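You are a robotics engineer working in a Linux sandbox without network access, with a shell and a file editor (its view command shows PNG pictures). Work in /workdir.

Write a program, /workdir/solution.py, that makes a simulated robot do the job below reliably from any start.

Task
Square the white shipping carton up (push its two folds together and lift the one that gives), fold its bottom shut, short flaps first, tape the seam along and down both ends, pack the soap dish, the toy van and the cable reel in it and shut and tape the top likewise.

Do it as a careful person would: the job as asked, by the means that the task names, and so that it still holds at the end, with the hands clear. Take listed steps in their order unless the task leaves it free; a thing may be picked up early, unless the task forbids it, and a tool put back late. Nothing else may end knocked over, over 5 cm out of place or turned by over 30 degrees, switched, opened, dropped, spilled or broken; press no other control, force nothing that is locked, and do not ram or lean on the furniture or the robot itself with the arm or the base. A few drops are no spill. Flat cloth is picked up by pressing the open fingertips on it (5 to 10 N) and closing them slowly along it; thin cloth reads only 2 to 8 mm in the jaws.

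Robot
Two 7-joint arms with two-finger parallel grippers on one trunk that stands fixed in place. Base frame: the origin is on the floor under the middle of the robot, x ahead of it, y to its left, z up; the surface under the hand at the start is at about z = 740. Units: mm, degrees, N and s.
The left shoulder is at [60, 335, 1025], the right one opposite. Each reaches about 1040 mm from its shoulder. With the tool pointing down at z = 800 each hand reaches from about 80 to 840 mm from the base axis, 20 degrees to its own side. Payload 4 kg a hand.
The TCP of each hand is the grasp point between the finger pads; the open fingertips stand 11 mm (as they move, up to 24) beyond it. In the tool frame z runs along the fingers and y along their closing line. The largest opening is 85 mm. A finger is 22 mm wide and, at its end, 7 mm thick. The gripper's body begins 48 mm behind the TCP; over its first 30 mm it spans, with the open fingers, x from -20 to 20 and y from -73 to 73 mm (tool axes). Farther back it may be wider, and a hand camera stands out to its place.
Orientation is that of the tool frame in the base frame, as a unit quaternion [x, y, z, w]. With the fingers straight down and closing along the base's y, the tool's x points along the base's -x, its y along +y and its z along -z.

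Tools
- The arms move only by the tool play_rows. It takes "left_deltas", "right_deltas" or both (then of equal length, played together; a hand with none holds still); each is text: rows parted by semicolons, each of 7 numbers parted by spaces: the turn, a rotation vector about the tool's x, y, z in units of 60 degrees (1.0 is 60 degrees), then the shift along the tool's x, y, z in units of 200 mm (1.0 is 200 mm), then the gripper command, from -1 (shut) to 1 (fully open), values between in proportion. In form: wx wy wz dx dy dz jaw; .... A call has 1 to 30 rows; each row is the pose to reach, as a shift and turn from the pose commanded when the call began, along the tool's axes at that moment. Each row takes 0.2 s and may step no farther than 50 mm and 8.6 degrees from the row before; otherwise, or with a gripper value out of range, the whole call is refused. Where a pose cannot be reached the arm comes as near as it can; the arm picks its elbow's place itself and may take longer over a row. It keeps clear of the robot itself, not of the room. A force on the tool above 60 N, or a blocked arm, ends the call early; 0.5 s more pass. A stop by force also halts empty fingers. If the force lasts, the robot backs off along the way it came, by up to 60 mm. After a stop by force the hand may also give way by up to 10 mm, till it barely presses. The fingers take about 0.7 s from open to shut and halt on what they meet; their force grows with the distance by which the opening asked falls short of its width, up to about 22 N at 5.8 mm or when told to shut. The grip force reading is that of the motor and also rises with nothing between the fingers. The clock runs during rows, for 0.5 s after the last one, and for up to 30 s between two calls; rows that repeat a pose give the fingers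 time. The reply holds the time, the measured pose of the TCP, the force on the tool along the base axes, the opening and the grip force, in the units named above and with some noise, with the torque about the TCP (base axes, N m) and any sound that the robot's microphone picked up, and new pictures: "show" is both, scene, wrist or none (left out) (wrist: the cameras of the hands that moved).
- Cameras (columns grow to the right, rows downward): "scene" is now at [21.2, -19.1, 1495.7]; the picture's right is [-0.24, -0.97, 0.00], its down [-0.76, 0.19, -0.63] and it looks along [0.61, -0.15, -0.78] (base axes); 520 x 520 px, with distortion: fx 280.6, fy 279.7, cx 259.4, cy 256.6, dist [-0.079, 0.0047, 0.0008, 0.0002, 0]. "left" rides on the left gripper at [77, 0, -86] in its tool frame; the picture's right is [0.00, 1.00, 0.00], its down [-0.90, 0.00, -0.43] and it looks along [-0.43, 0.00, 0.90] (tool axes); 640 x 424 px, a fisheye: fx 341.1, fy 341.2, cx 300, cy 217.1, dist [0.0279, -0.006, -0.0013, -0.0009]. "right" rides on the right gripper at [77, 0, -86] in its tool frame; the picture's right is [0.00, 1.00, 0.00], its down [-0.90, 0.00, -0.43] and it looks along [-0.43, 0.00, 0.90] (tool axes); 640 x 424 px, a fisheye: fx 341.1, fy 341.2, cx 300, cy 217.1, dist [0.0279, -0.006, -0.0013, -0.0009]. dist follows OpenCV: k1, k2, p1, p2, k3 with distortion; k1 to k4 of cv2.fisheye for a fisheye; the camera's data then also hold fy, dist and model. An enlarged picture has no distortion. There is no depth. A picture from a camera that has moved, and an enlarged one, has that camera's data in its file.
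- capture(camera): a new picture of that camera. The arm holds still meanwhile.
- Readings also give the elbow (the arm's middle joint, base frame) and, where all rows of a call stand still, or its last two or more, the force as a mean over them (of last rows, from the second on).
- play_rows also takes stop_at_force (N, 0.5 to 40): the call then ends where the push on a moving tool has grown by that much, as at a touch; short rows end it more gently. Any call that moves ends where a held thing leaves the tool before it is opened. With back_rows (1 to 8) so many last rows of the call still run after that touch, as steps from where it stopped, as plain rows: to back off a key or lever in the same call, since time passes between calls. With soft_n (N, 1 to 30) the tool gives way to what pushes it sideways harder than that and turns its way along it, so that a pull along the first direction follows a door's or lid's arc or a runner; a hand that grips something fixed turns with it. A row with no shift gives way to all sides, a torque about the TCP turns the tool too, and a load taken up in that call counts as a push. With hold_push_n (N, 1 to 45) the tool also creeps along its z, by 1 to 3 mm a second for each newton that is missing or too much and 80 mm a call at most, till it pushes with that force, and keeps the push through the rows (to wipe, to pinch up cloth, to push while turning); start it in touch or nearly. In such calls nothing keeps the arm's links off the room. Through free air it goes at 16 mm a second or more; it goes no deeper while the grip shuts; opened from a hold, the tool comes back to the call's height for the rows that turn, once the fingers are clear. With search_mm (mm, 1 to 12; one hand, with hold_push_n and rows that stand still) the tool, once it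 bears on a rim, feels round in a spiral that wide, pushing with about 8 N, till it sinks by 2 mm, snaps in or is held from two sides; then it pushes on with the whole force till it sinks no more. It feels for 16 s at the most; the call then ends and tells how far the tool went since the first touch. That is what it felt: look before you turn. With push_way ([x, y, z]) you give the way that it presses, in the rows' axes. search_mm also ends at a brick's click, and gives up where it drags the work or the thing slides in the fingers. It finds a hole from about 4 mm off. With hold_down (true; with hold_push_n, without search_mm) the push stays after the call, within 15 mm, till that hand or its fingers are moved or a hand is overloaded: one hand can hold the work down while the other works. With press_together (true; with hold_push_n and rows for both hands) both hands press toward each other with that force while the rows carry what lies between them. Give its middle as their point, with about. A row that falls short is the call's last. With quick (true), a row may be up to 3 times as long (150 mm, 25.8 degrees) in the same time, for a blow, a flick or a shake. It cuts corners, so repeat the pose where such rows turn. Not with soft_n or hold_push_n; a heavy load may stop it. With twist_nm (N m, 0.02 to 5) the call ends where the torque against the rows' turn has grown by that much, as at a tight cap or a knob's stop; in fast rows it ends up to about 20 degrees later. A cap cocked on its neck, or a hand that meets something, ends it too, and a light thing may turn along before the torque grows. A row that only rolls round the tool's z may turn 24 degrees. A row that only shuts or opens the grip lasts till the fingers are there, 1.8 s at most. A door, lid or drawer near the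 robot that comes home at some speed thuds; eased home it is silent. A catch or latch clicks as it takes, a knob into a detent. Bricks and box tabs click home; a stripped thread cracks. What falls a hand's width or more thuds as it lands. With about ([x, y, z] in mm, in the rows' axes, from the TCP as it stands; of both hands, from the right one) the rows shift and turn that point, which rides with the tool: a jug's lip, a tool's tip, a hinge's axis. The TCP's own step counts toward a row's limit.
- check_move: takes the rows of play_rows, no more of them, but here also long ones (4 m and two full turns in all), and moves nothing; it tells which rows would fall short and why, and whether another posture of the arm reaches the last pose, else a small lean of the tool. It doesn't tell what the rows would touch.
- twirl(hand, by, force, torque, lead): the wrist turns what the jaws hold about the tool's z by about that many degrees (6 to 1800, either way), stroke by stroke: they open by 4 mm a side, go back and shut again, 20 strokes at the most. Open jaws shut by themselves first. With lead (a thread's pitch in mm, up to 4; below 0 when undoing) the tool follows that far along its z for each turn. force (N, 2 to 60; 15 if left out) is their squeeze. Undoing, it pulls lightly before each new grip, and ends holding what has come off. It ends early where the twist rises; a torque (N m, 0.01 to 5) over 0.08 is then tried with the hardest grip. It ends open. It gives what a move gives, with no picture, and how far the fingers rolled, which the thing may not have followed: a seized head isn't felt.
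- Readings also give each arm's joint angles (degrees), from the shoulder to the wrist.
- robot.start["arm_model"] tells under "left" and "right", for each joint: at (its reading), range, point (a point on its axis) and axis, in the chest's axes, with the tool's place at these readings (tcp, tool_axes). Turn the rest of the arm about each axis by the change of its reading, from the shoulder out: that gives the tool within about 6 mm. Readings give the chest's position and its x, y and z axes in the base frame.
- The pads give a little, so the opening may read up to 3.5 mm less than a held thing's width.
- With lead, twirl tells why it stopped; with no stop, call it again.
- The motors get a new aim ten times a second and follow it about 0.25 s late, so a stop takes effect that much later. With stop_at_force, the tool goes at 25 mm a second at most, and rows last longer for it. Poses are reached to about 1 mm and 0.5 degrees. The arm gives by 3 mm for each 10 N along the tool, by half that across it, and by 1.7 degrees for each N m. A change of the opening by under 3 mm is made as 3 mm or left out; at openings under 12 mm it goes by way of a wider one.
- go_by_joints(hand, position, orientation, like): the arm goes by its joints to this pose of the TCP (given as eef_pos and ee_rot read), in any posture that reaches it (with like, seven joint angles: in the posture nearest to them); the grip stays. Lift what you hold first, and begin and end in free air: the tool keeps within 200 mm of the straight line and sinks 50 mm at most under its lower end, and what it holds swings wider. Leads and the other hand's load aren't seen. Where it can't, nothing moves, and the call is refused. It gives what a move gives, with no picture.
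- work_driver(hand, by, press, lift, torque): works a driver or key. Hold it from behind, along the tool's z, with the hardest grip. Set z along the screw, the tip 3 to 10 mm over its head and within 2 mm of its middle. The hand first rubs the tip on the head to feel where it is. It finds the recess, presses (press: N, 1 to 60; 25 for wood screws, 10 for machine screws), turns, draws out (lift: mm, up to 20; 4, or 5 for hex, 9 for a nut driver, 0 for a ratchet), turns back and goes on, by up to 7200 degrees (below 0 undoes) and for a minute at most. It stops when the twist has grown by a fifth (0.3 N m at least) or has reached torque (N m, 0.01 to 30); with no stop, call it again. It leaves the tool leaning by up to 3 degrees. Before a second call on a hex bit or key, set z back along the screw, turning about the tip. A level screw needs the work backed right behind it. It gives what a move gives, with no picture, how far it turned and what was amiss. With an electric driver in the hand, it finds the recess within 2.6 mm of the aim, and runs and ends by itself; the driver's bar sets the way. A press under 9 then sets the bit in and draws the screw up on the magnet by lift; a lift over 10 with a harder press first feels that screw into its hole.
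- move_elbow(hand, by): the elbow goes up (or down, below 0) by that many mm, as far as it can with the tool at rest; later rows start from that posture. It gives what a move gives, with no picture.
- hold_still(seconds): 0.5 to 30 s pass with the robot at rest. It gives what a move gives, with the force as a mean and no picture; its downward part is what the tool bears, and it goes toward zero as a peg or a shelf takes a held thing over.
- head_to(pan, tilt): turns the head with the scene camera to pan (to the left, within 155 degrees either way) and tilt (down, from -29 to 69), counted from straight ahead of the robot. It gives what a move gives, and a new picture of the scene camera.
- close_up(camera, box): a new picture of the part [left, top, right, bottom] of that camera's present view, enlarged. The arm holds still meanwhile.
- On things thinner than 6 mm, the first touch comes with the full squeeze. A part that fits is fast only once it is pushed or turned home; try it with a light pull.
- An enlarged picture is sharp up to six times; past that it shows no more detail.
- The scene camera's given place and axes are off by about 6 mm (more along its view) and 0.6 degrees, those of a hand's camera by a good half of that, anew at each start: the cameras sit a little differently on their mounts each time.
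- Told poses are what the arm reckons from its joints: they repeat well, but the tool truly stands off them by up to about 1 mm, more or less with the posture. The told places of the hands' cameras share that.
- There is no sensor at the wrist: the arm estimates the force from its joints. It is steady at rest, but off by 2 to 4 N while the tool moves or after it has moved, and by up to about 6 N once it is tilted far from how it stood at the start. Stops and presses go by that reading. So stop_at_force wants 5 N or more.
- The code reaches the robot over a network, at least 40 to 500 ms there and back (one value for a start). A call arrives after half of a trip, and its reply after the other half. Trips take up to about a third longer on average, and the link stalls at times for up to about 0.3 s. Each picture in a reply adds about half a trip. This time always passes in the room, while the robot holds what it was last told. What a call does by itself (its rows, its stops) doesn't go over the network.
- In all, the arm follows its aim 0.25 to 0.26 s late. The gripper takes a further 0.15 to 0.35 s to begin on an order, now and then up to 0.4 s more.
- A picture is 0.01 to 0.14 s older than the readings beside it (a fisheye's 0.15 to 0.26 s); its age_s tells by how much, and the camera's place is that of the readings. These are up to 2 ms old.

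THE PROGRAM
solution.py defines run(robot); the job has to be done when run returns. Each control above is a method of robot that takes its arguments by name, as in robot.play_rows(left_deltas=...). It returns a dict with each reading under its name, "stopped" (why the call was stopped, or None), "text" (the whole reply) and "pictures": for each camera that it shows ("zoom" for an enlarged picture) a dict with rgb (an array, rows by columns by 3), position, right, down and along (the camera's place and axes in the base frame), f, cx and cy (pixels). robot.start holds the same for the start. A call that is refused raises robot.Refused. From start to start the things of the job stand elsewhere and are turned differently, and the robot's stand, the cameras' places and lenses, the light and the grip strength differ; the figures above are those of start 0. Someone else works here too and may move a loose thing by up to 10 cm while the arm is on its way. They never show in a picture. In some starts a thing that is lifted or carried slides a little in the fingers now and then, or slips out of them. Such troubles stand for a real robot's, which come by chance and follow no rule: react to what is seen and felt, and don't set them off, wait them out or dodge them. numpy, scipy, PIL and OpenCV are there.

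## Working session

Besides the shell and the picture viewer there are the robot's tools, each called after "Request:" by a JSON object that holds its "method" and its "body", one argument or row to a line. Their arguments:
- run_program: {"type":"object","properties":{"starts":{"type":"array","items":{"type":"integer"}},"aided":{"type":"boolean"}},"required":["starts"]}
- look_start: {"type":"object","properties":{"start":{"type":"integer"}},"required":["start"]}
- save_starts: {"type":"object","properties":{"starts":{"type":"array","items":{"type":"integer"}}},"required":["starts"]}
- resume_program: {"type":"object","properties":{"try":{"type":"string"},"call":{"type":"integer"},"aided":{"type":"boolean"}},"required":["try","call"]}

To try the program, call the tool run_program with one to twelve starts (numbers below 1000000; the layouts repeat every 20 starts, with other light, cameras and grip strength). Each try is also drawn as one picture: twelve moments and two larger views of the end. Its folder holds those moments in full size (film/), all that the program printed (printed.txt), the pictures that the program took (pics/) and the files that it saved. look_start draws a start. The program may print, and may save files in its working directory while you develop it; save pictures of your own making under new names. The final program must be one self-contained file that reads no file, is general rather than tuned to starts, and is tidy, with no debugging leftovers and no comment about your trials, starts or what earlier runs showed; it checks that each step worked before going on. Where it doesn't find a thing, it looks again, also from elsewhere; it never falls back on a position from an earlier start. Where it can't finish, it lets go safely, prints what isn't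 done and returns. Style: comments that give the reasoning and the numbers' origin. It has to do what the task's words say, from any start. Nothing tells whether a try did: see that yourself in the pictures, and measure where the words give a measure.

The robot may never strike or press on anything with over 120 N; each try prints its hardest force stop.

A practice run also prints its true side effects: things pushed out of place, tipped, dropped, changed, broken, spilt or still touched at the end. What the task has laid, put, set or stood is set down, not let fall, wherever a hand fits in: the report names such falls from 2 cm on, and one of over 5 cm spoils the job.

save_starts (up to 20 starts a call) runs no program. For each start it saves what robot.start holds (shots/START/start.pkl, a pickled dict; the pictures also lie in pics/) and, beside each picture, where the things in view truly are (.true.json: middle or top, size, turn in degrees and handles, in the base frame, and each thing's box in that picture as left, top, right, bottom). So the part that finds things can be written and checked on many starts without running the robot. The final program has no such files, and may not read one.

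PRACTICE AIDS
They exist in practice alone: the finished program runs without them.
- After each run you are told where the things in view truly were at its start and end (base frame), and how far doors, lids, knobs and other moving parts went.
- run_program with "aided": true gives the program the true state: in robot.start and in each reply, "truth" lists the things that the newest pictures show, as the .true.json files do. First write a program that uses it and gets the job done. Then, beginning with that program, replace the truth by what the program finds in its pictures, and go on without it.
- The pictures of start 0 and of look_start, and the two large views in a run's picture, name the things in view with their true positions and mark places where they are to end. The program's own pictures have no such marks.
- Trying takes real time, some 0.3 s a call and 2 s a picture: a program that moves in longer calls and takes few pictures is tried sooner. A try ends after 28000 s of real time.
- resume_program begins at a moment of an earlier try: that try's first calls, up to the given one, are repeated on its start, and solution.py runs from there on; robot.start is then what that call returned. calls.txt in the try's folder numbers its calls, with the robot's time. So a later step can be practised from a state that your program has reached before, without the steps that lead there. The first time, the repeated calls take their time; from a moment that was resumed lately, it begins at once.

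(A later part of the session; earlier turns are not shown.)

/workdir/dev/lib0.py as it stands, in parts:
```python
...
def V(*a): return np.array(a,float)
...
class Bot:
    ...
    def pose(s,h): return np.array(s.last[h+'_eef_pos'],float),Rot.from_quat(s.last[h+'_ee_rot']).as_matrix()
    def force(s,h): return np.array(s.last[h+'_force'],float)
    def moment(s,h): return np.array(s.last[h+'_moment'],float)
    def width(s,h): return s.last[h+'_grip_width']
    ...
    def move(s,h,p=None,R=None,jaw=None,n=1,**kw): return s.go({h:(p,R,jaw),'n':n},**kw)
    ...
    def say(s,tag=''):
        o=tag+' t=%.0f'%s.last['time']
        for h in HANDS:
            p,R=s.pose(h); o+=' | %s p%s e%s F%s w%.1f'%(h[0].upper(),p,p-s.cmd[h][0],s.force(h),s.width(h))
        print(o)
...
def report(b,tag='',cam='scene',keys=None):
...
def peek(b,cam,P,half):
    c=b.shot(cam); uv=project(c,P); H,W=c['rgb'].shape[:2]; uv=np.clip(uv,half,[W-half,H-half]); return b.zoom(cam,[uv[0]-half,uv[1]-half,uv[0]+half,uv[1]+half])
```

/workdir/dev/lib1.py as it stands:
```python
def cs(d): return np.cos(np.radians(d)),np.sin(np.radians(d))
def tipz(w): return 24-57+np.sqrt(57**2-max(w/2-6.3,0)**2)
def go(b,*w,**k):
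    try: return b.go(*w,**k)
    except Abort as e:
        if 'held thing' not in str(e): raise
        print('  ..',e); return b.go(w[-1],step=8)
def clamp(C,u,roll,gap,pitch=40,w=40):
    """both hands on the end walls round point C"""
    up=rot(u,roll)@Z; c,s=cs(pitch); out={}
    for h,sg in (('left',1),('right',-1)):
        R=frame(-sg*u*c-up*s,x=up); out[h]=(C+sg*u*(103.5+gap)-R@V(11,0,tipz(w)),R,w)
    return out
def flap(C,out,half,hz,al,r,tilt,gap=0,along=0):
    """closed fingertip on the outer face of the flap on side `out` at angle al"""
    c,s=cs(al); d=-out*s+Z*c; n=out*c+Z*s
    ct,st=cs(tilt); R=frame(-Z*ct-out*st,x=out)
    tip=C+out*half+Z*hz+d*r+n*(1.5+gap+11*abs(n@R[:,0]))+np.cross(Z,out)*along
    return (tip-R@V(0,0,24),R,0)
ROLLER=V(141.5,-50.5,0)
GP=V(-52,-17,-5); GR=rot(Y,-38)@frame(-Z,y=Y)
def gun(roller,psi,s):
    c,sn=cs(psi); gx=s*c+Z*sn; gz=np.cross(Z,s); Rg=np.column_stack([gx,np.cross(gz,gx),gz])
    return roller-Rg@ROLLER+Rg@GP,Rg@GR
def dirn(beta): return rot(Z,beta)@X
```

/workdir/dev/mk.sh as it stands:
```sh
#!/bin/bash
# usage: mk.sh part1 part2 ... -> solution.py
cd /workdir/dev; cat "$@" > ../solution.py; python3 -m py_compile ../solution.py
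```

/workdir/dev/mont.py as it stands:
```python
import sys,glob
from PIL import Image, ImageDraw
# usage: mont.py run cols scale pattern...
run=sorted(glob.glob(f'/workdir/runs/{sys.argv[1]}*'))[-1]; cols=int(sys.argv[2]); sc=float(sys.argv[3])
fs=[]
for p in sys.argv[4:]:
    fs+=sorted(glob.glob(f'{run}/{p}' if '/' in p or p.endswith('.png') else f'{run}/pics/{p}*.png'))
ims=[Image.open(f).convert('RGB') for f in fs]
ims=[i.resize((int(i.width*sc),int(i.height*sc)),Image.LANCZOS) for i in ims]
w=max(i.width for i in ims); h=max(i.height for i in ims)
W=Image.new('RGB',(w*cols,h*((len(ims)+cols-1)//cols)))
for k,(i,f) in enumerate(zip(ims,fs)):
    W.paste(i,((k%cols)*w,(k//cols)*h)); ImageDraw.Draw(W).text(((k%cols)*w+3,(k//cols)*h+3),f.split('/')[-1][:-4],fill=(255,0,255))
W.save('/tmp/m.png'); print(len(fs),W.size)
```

View /tmp/m.png

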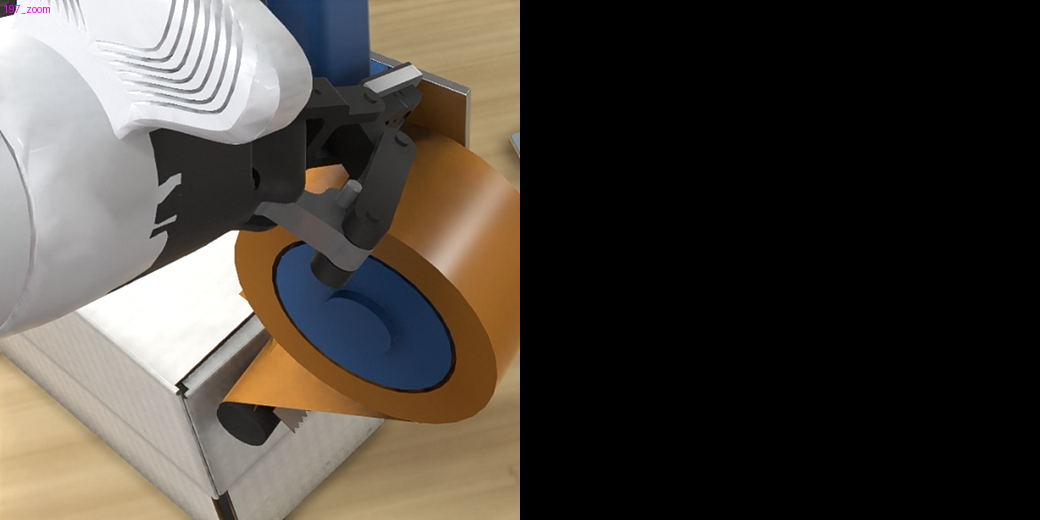

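```bash
cd /workdir/dev
cat > e11.py <<'E'
def main(b):
    C=V(480.5,43,861); u=dirn(34.5); n=np.cross(Z,u)
    b.jaw['right']=60; b.cmd['right']=(b.cmd['right'][0]-Z*5,b.cmd['right'][1])
    b.move('right',b.cmd['right'][0]-Z*7,step=2); b.say('hold')
    def G(uu,z,psi,a=0,F=0):
        N=u*cs(a)[0]-Z*cs(a)[1]; gx=u*cs(psi)[0]+Z*cs(psi)[1]; gy=np.cross(n,gx)
        return {'left':gun(C+u*uu+Z*(53.5+z)+F*(gx*(N@gx)/1.5+gy*(N@gy)/0.38),psi,u)}
    def st(tag,*w,**k):
        r=b.go(*w,**k); p,R=b.pose('left'); print(tag,'e',(p-b.cmd['left'][0])@np.c_[u,n,Z],'F',b.force('left')@np.c_[u,n,Z],'M%.2f'%(b.moment('left')@n),'w',b.width('left'))
    st('free',G(-120,-70,-70),step=10)
    st('F5.5',G(-115.5,-70,-70,0,5.5),step=3)
    for z in (-50,-30,-10): st('z%d'%z,G(-115.5,z,-70,0,5.5),step=4)
    st('over',G(-117,8,-70),G(-110,18,-70),G(-92,18,-70),step=6)
    st('down',G(-90,12,-70,90,6),step=3)
    for uu in (-70,-50,-30): st('u%d'%uu,G(uu,12,-70,90,6),step=5)
    peek(b,'scene',C-u*60+Z*30,45)
    go(b,{'right':(b.cmd['right'][0]+Z*15,)},step=3); report(b,'off',keys=['bottom'])
E
./mk.sh lib0.py lib1.py e11.py
```

```text
(no output)
```

Request:
{"method": "resume_program", "body": {
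  "try": "029_start0",
  "call": 127,
  "aided": true
}}

```text
start 0: the program ran to its end; ended at 303 s after 16 calls; force stops 0; side effects: order gun is still touched; picture: runs/034_start0/film.png
truly, at the start (base frame, mm): soap dish middle [538.0, -370.0, 760.0], turned -170.0 degrees; white shipping carton inside top [429.0, 131.0, 813.0], turned -89.0 degrees; toy van middle [523.0, -286.0, 767.0], turned -170.0 degrees; cable reel middle [510.0, -212.0, 764.0], turned -170.0 degrees; white shipping carton left wall middle [473.0, 162.0, 748.0], turned to 2.0 degrees (shut 90.0, open 0.0); white shipping carton left bottom flap middle [390.0, 160.0, 748.0], turned to 0.0 degrees (shut 90.0, open 0.0); white shipping carton front bottom flap middle [387.0, 130.0, 742.0], turned to 0.0 degrees (shut 90.0, open 0.0); white shipping carton left top flap middle [555.0, 164.0, 748.0], turned to 0.0 degrees (shut 90.0, open 0.0); white shipping carton front top flap middle [560.0, 134.0, 742.0], turned to 0.0 degrees (shut 90.0, open 0.0); white shipping carton back wall middle [476.0, -8.0, 751.0], turned to 178.0 degrees (shut 90.0, open 0.0); white shipping carton back bottom flap middle [390.0, -10.0, 751.0], turned to 0.0 degrees (shut 90.0, open 0.0); white shipping carton back top flap middle [563.0, -6.0, 751.0], turned to 0.0 degrees (shut 90.0, open 0.0); blue tape gun middle [515.0, 356.0, 769.0], turned 11.0 degrees; picking board middle [523.0, -286.0, 744.0], turned -170.0 degrees
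truly, at the end (base frame, mm): white shipping carton middle [440.0, 102.0, 861.0], turned -143.0 degrees; soap dish middle [538.0, -370.0, 760.0], turned -170.0 degrees; white shipping carton inside top [483.0, 45.0, 906.0], turned -143.0 degrees; toy van middle [523.0, -286.0, 767.0], turned -170.0 degrees; cable reel middle [510.0, -212.0, 764.0], turned -170.0 degrees; white shipping carton left bottom flap middle [533.0, 84.0, 907.0], turned to 91.8 degrees (shut 90.0, open 0.0); blue tape gun middle [375.0, -29.0, 1039.0], turned 36.0 degrees; white shipping carton front bottom flap middle [462.0, 74.0, 912.0], turned to 90.4 degrees (shut 90.0, open 0.0); white shipping carton left wall middle [562.0, 104.0, 861.0], turned to 87.3 degrees (shut 90.0, open 0.0); white shipping carton back bottom flap middle [500.0, 12.0, 912.0], turned to 90.4 degrees (shut 90.0, open 0.0); white shipping carton back wall middle [521.0, -16.0, 861.0], turned to 92.7 degrees (shut 90.0, open 0.0); white shipping carton right bottom flap middle [429.0, 2.0, 908.0], turned to 91.0 degrees (shut 90.0, open 0.0); white shipping carton left top flap middle [562.0, 104.0, 779.0], turned to -0.0 degrees (shut 90.0, open 0.0); white shipping carton right wall middle [399.0, -18.0, 861.0], turned to 87.3 degrees (shut 90.0, open 0.0); white shipping carton front top flap middle [441.0, 102.0, 775.0], turned to 0.4 degrees (shut 90.0, open 0.0); white shipping carton right top flap middle [399.0, -18.0, 779.0], turned to 0.0 degrees (shut 90.0, open 0.0)
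truly, parts that move: white shipping carton left wall turns from 90 (shut) to 0 (open) degrees: 2 at the start, 2 to 87.3 on the way, 87.3 at the end; white shipping carton left bottom flap turns from 90 (shut) to 0 (open) degrees: 0 at the start, 0 to 91.8 on the way, 91.8 at the end; white shipping carton front bottom flap turns from 90 (shut) to 0 (open) degrees: 0 at the start, 0 to 90.4 on the way, 90.4 at the end; white shipping carton left top flap turns from 90 (shut) to 0 (open) degrees: 0 at the start, 0 to 0 on the way, -0 at the end; white shipping carton front top flap turns from 90 (shut) to 0 (open) degrees: 0 at the start, 0 to 0.4 on the way, 0.4 at the end; white shipping carton back wall turns from 90 (shut) to 0 (open) degrees: 178 at the start, 92.7 to 178 on the way, 92.7 at the end; white shipping carton back bottom flap turns from 90 (shut) to 0 (open) degrees: 0 at the start, 0 to 90.4 on the way, 90.4 at the end; white shipping carton back top flap turns from 90 (shut) to 0 (open) degrees: 0 at the start, 0 to 0 on the way, 0 at the end
hold t=282 | L p[ 292.   -93.4 1034.9] e[-0.1  0.   0. ] F[-0.1 -0.6 -2.7] w22.0 | R p[537.6  83.9 930.5] e[-0.5  0.6 10.4] F[-1.9 -1.2 14.8] w61.9
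free e [-0.  -0.3  0.2] F [-0.2  0.5 -3. ] M0.16 w 22.0
F5.5 e [-3.5  0.9  2. ] F [-4.6 -1.7 -3.1] M0.96 w 22.4
   TEXT: heard: rip
z-50 e [-2.5  0.3  0.4] F [-4.2 -1.3 -4.7] M0.98 w 22.4
   TEXT: heard: rip
z-30 e [-2.5  0.9 -0.6] F [-3.9 -1.4 -3.9] M0.88 w 22.4
   TEXT: heard: rip
z-10 e [-2.5  0.2 -1.6] F [-2.8  0.3 -4. ] M0.93 w 22.4
over e [-0.  -0.2  0.1] F [ 0.2  0.5 -3.6] M0.15 w 22.4
   TEXT: heard: rip
down e [-0.1 -0.1  2.4] F [-1.  -0.9  3.1] M-0.60 w 22.0
   TEXT: heard: rip
u-70 e [-0.5  0.   2.2] F [-0.3 -0.1  3.9] M-0.54 w 22.0
   TEXT: heard: rip
u-50 e [-0.1  0.1  1.9] F [-0.8 -0.6  3.5] M-0.53 w 22.0
   TEXT: heard: rip
u-30 e [-0.2  0.5  1.8] F [-1.3 -0.9  3.9] M-0.69 w 22.0
   TEXT: heard: rip / stopped in row 5 (right hand): the held thing left the tool; the commanded pose is now the measured one
  .. stopped in row 5 (right hand): the held thing left the tool; the commanded pose is now the measured one
off: lebofl=91.8 frbofl=90.4 babofl=90.4 ribofl=91.0  white  [440.0, 102.0, 861.0] yaw -143.0 tilt 90 inside [483.0, 45.0, 906.0] yaw -143.0 tilt None
```

```bash
cd /workdir; python3 dev/mont.py 034 2 1.0 'pics/1[89]*zoom.png'
```

```text
1 (1040, 520)
```

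View /tmp/m.png

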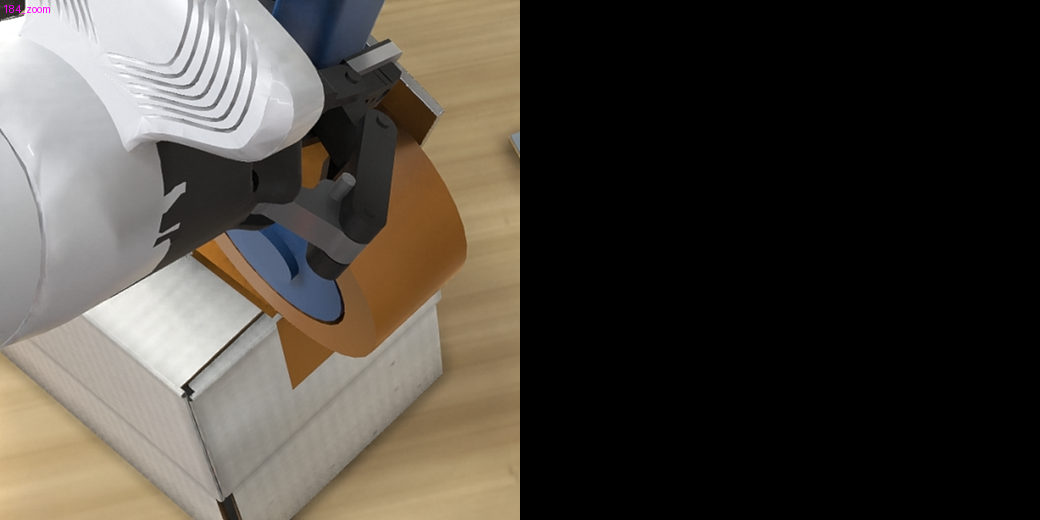

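```bash
cd /workdir; ls dev; ls runs | tail -5; nproc; free -g
```

```text
e1.py
e10.py
e11.py
e12.py
e2.py
e3.py
e4.py
e5.py
e6.py
e7.py
e8.py
e9.py
lay.py
lib0.py
lib1.py
mk.sh
mont.py
util.py
030_start0
031_start0
032_start0
033_start0
034_start0
2
               total        used        free      shared  buff/cache   available
Mem:               3           0           3           0           0           3
Swap:              0           0           0
```

```bash
cd /workdir; cat dev/mk.sh; cat dev/lib0.py; cat dev/lib1.py
```

```text
#!/bin/bash
# usage: mk.sh part1 part2 ... -> solution.py
cd /workdir/dev; cat "$@" > ../solution.py; python3 -m py_compile ../solution.py
import numpy as np, cv2, time, pickle
from scipy.spatial.transform import Rotation as Rot
np.set_printoptions(precision=1, suppress=True, linewidth=160)
X,Y,Z=np.eye(3)
def V(*a): return np.array(a,float)
def unit(v): v=np.asarray(v,float); return v/np.linalg.norm(v)
def rot(axis,deg): return Rot.from_rotvec(unit(axis)*np.radians(deg)).as_matrix()
def frame(z,y=None,x=None):
    z=unit(z)
    if y is not None:
        y=unit(np.asarray(y,float)-z*np.dot(y,z)); x=np.cross(y,z)
    else:
        x=unit(np.asarray(x,float)-z*np.dot(x,z)); y=np.cross(z,x)
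    return np.column_stack([x,y,z])
DOWN=frame(-Z,y=Y)
def rvec(R): return np.degrees(Rot.from_matrix(R).as_rotvec())
HANDS=('left','right')
CAM_P=V(77,0,-86); CAM_A=unit([-0.431,0,0.9024])
class Abort(Exception): pass
def run(robot):
    b=Bot(robot)
    try: main(b)
    except Abort as e: print('ABORT',e); b.say(); print(b.joints('left'),b.joints('right')); report(b,'abort')
class Bot:
    def __init__(s,robot):
        s.r=robot; s.last=robot.start; s.cmd={}; s.jaw={}; s.truth={}
        s.take(robot.start)
        for h in HANDS:
            s.cmd[h]=s.pose(h); w=s.width(h)
            s.jaw[h]=0. if s.last[h+'_finger_force']>8 else min(w,85.)
    def take(s,r):
        if 'left_eef_pos' in r or 'right_eef_pos' in r: s.last={**s.last,**r}
        t=r.get('truth')
        if t:
            for th in (t['things'] if isinstance(t,dict) else t): s.truth[th['name'].replace('white shipping carton ','')]=th
        return r
    def pose(s,h): return np.array(s.last[h+'_eef_pos'],float),Rot.from_quat(s.last[h+'_ee_rot']).as_matrix()
    def force(s,h): return np.array(s.last[h+'_force'],float)
    def moment(s,h): return np.array(s.last[h+'_moment'],float)
    def width(s,h): return s.last[h+'_grip_width']
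    def joints(s,h): return np.array(s.last[h+'_joint angles'])
    def sync(s,h): s.cmd[h]=s.pose(h)
    def rows(s,h,poses):
        p0,R0=s.cmd[h]
        return ';'.join(' '.join('%.5f'%v for v in [*(rvec(R0.T@R)/60),*(R0.T@(p-p0)/200),np.clip(j/42.5-1,-1,1)]) for p,R,j in poses)
    def play(s,paths,show='none',**kw):
        """paths: hand -> list of (p,R,jaw), a row each"""
        n=max(len(v) for v in paths.values())
        paths={h:list(v)+[v[-1]]*(n-len(v)) for h,v in paths.items()}
        for i in range(0,n,30):
            a={h+'_deltas':s.rows(h,v[i:i+30]) for h,v in paths.items()}
            r=s.take(s.r.play_rows(**a,show=show if i+30>=n else 'none',**kw))
            for h,v in paths.items():
                p,R,j=v[min(i+30,n)-1]; s.cmd[h]=(p,R); s.jaw[h]=j
            extra=[l for l in r['text'].split('\n') if not l.startswith(('time','left_','right_','chest','head')) and 'joints allow' not in l and 'stops so far' not in l]
            if extra and 'as much as was asked' not in extra[0]: print('   TEXT:',' / '.join(extra)[:300])
            short=any('short' in l for l in extra)
            if r['stopped'] or short or 'hold_push_n' in kw or 'soft_n' in kw:
                for h in paths: s.sync(h)
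                if short or (r['stopped'] and 'as much as was asked' not in r['text']): raise Abort(str(r['stopped']))
                if r['stopped']: break
        return r
    def path(s,way,step=40,turn=8):
        """way: list of dict hand->(p,R,jaw) (None keeps)"""
        hs=[h for h in HANDS if any(h in w for w in way)]
        cur={h:(*s.cmd[h],s.jaw[h]) for h in hs}; out={h:[] for h in hs}
        for w in way:
            nxt={}
            for h in hs:
                t=tuple(w.get(h,()))+(None,)*3
                nxt[h]=tuple(cur[h][k] if t[k] is None else t[k] for k in range(3))
            st=w.get('step',step); tn=w.get('turn',turn)
            n=max([w.get('n',1)]+[int(np.ceil(max(np.linalg.norm(nxt[h][0]-cur[h][0])/st,np.linalg.norm(rvec(cur[h][1].T@nxt[h][1]))/tn)-1e-6)) for h in hs])
            for h in hs:
                p0,R0,j0=cur[h]; p1,R1,j1=nxt[h]; w_=np.radians(rvec(R0.T@R1))
                for k in range(1,n+1):
                    out[h].append((p0+(np.asarray(p1,float)-p0)*k/n,R0@Rot.from_rotvec(w_*k/n).as_matrix(),j1))
            cur=nxt
        return out
    def go(s,*way,step=40,turn=8,**kw): return s.play(s.path(way,step,turn),**kw)
    def move(s,h,p=None,R=None,jaw=None,n=1,**kw): return s.go({h:(p,R,jaw),'n':n},**kw)
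    def grip(s,h,jaw,n=4): return s.move(h,jaw=jaw,n=n)
    def byjoints(s,h,p,R,like=None):
        a=dict(hand=h,position=[float(v) for v in p],orientation=[float(v) for v in Rot.from_matrix(R).as_quat()])
        if like is not None: a['like']=[float(v) for v in like]
        r=s.take(s.r.go_by_joints(**a)); s.sync(h); return r
    def shot(s,c): return s.take(s.r.capture(camera=c))['pictures'][c]
    def zoom(s,c,box): return s.take(s.r.close_up(camera=c,box=[int(v) for v in box]))['pictures']['zoom']
    def still(s,t=0.5): return s.take(s.r.hold_still(seconds=t))
    def say(s,tag=''):
        o=tag+' t=%.0f'%s.last['time']
        for h in HANDS:
            p,R=s.pose(h); o+=' | %s p%s e%s F%s w%.1f'%(h[0].upper(),p,p-s.cmd[h][0],s.force(h),s.width(h))
        print(o)
def campose(eye,target,upish):
    """tool pose so that hand camera at eye looks at target; upish ~ tool x"""
    a=unit(np.asarray(target,float)-eye); F=frame(a,x=upish); R=F@frame(CAM_A,y=Y).T
    return eye-R@CAM_P,R
def project(c,P):
    d=np.asarray(P,float)-c['position']; x=d@c['right']; y=d@c['down']; z=d@c['along']
    k=c.get('dist'); m=c.get('model')
    if m=='fisheye':
        r=np.hypot(x,y); t=np.arctan2(r,z); td=t*(1+k[0]*t**2+k[1]*t**4+k[2]*t**6+k[3]*t**8); sc=td/np.maximum(r,1e-9); a,b=x*sc,y*sc
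    elif k is not None:
        a,b=x/z,y/z; r2=a*a+b*b; g=1+k[0]*r2+k[1]*r2*r2+k[4]*r2**3
        a,b=a*g+2*k[2]*a*b+k[3]*(r2+2*a*a),b*g+k[2]*(r2+2*b*b)+2*k[3]*a*b
    else: a,b=x/z,y/z
    return np.stack([c['cx']+c['f']*a,c['cy']+c.get('fy',c['f'])*b],-1)
def ray(c,uv):
    uv=np.asarray(uv,float); a=(uv[...,0]-c['cx'])/c['f']; b=(uv[...,1]-c['cy'])/c.get('fy',c['f']); k=c.get('dist'); m=c.get('model')
    if m=='fisheye':
        td=np.hypot(a,b); t=td.copy()
        for _ in range(8): t=td/(1+k[0]*t**2+k[1]*t**4+k[2]*t**6+k[3]*t**8)
        sc=np.sin(t)/np.maximum(td,1e-9); x,y,z=a*sc,b*sc,np.cos(t)
    else:
        x,y=a,b
        if k is not None:
            for _ in range(12):
                r2=x*x+y*y; g=1+k[0]*r2+k[1]*r2*r2+k[4]*r2**3
                x,y=(a-2*k[2]*x*y-k[3]*(r2+2*x*x))/g,(b-k[2]*(r2+2*y*y)-2*k[3]*x*y)/g
        z=np.ones_like(x)
    d=x[...,None]*c['right']+y[...,None]*c['down']+z[...,None]*c['along']
    return d/np.linalg.norm(d,axis=-1,keepdims=True)
def onplane(c,uv,p0,n=Z):
    d=ray(c,uv); return c['position']+d*(((np.asarray(p0,float)-c['position'])@n)/(d@n))[...,None]
class Arm:
    def __init__(s,start,h):
        m=start['arm_model'][h]; s.q0=np.array(m['at']); s.lim=np.array(m['range']); o=np.array(start['chest position']); A=np.array(start['chest axes']).T
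        s.pt=np.array(m['point'])@A.T+o; s.ax=np.array([unit(a) for a in m['axis']])@A.T; s.p=A@np.array(m['tcp'])+o; s.R=A@Rot.from_matrix(np.array(m['tool_axes']).T).as_matrix()
    def fk(s,q):
        R=np.eye(3); t=np.zeros(3); pts=[]; axs=[]
        Rs=Rot.from_rotvec(s.ax*np.radians(q-s.q0)[:,None]).as_matrix()
        for i in range(7):
            pts.append(R@s.pt[i]+t); axs.append(R@s.ax[i])
            t=t+R@(s.pt[i]-Rs[i]@s.pt[i]); R=R@Rs[i]
        return R@s.p+t,R@s.R,np.array(pts),np.array(axs)
    def ik(s,p,R,q,margin=3,it=60):
        q=np.array(q,float); lo=s.lim[:,0]+margin; hi=s.lim[:,1]-margin
        for _ in range(it):
            pp,RR,pts,axs=s.fk(q); e=np.r_[(p-pp)/300,np.radians(rvec(R@RR.T))]
            if np.linalg.norm(e)<1e-3: break
            J=np.vstack([np.cross(axs,pp-pts).T/300,axs.T])
            for k in range(2):
                dq=np.degrees(J.T@np.linalg.solve(J@J.T+1e-3*np.eye(6),e))
                bad=((q>=hi-1e-6)&(dq>0))|((q<=lo+1e-6)&(dq<0))
                if not bad.any(): break
                J=J*~bad
            q=np.clip(q+dq*min(1,15/max(np.abs(dq).max(),1e-9)),lo,hi)
        return q,np.linalg.norm(e)*300
def report(b,tag='',cam='scene',keys=None):
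    b.truth={}
    if cam: b.shot(cam)
    o=tag+': '
    for k,t in b.truth.items():
        if 'now' in t and (keys is None or any(w in k for w in keys)): o+='%s=%.1f '%(''.join(w[:2] for w in k.split()),t['now'])
    for k in ('white shipping carton','inside'):
        if k in b.truth: t=b.truth[k]; o+=' %s %s yaw %s tilt %s'%(k[:6],t.get('centre',t.get('top')),t.get('yaw'),t.get('tilt'))
    print(o)
def swing_twist(R0,R1):
    D=R0.T@R1; q=Rot.from_matrix(D).as_quat(); g=np.degrees(2*np.arctan2(q[2],q[3])); g=(g+180)%360-180
    return rvec(D@rot(Z,-g)),g
def route(b,h,p1,R1,q=None,start=None):
    """way points to a pose, rolling whichever way joint 7 allows"""
    arm=b.arms[h]; p0,R0=start or b.cmd[h]; sw,g=swing_twist(R0,R1); best=None
    for gg in sorted((g,g-360,g+360),key=abs)[:2]:
        n=int(max(2,(abs(gg)+np.linalg.norm(sw))/25,np.linalg.norm(p1-p0)/100))+1; qq=b.joints(h) if q is None else q; way=[]; worst=0
        for k in range(1,n+1):
            t=k/n; p=p0+(p1-p0)*t; R=R0@Rot.from_rotvec(np.radians(sw)*t).as_matrix()@rot(Z,gg*t)
            qq,e=arm.ik(p,R,qq); worst=max(worst,e); way.append((p,R))
        cost=worst+max(0,abs(qq[6])-165)
        if best is None or cost<best[0]-1: best=(cost,way)
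        if cost<1: break
    return best[1]
def travel(b,targets,**kw):
    if not hasattr(b,'arms'): b.arms={h:Arm(b.r.start,h) for h in HANDS}
    paths={}
    for h,t in targets.items():
        j=t[2] if len(t)>2 else None
        paths[h]=b.path([{h:(p,R,j)} for p,R in route(b,h,t[0],t[1])],45,8.3)[h]
    return b.play(paths,**kw)
def peek(b,cam,P,half):
    c=b.shot(cam); uv=project(c,P); H,W=c['rgb'].shape[:2]; uv=np.clip(uv,half,[W-half,H-half]); return b.zoom(cam,[uv[0]-half,uv[1]-half,uv[0]+half,uv[1]+half])
def cs(d): return np.cos(np.radians(d)),np.sin(np.radians(d))
def tipz(w): return 24-57+np.sqrt(57**2-max(w/2-6.3,0)**2)
def go(b,*w,**k):
    try: return b.go(*w,**k)
    except Abort as e:
        if 'held thing' not in str(e): raise
        print('  ..',e); return b.go(w[-1],step=8)
def clamp(C,u,roll,gap,pitch=40,w=40):
    """both hands on the end walls round point C"""
    up=rot(u,roll)@Z; c,s=cs(pitch); out={}
    for h,sg in (('left',1),('right',-1)):
        R=frame(-sg*u*c-up*s,x=up); out[h]=(C+sg*u*(103.5+gap)-R@V(11,0,tipz(w)),R,w)
    return out
def flap(C,out,half,hz,al,r,tilt,gap=0,along=0):
    """closed fingertip on the outer face of the flap on side `out` at angle al"""
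    c,s=cs(al); d=-out*s+Z*c; n=out*c+Z*s
    ct,st=cs(tilt); R=frame(-Z*ct-out*st,x=out)
    tip=C+out*half+Z*hz+d*r+n*(1.5+gap+11*abs(n@R[:,0]))+np.cross(Z,out)*along
    return (tip-R@V(0,0,24),R,0)
ROLLER=V(141.5,-50.5,0)
GP=V(-52,-17,-5); GR=rot(Y,-38)@frame(-Z,y=Y)
def gun(roller,psi,s):
    c,sn=cs(psi); gx=s*c+Z*sn; gz=np.cross(Z,s); Rg=np.column_stack([gx,np.cross(gz,gx),gz])
    return roller-Rg@ROLLER+Rg@GP,Rg@GR
def dirn(beta): return rot(Z,beta)@X
```

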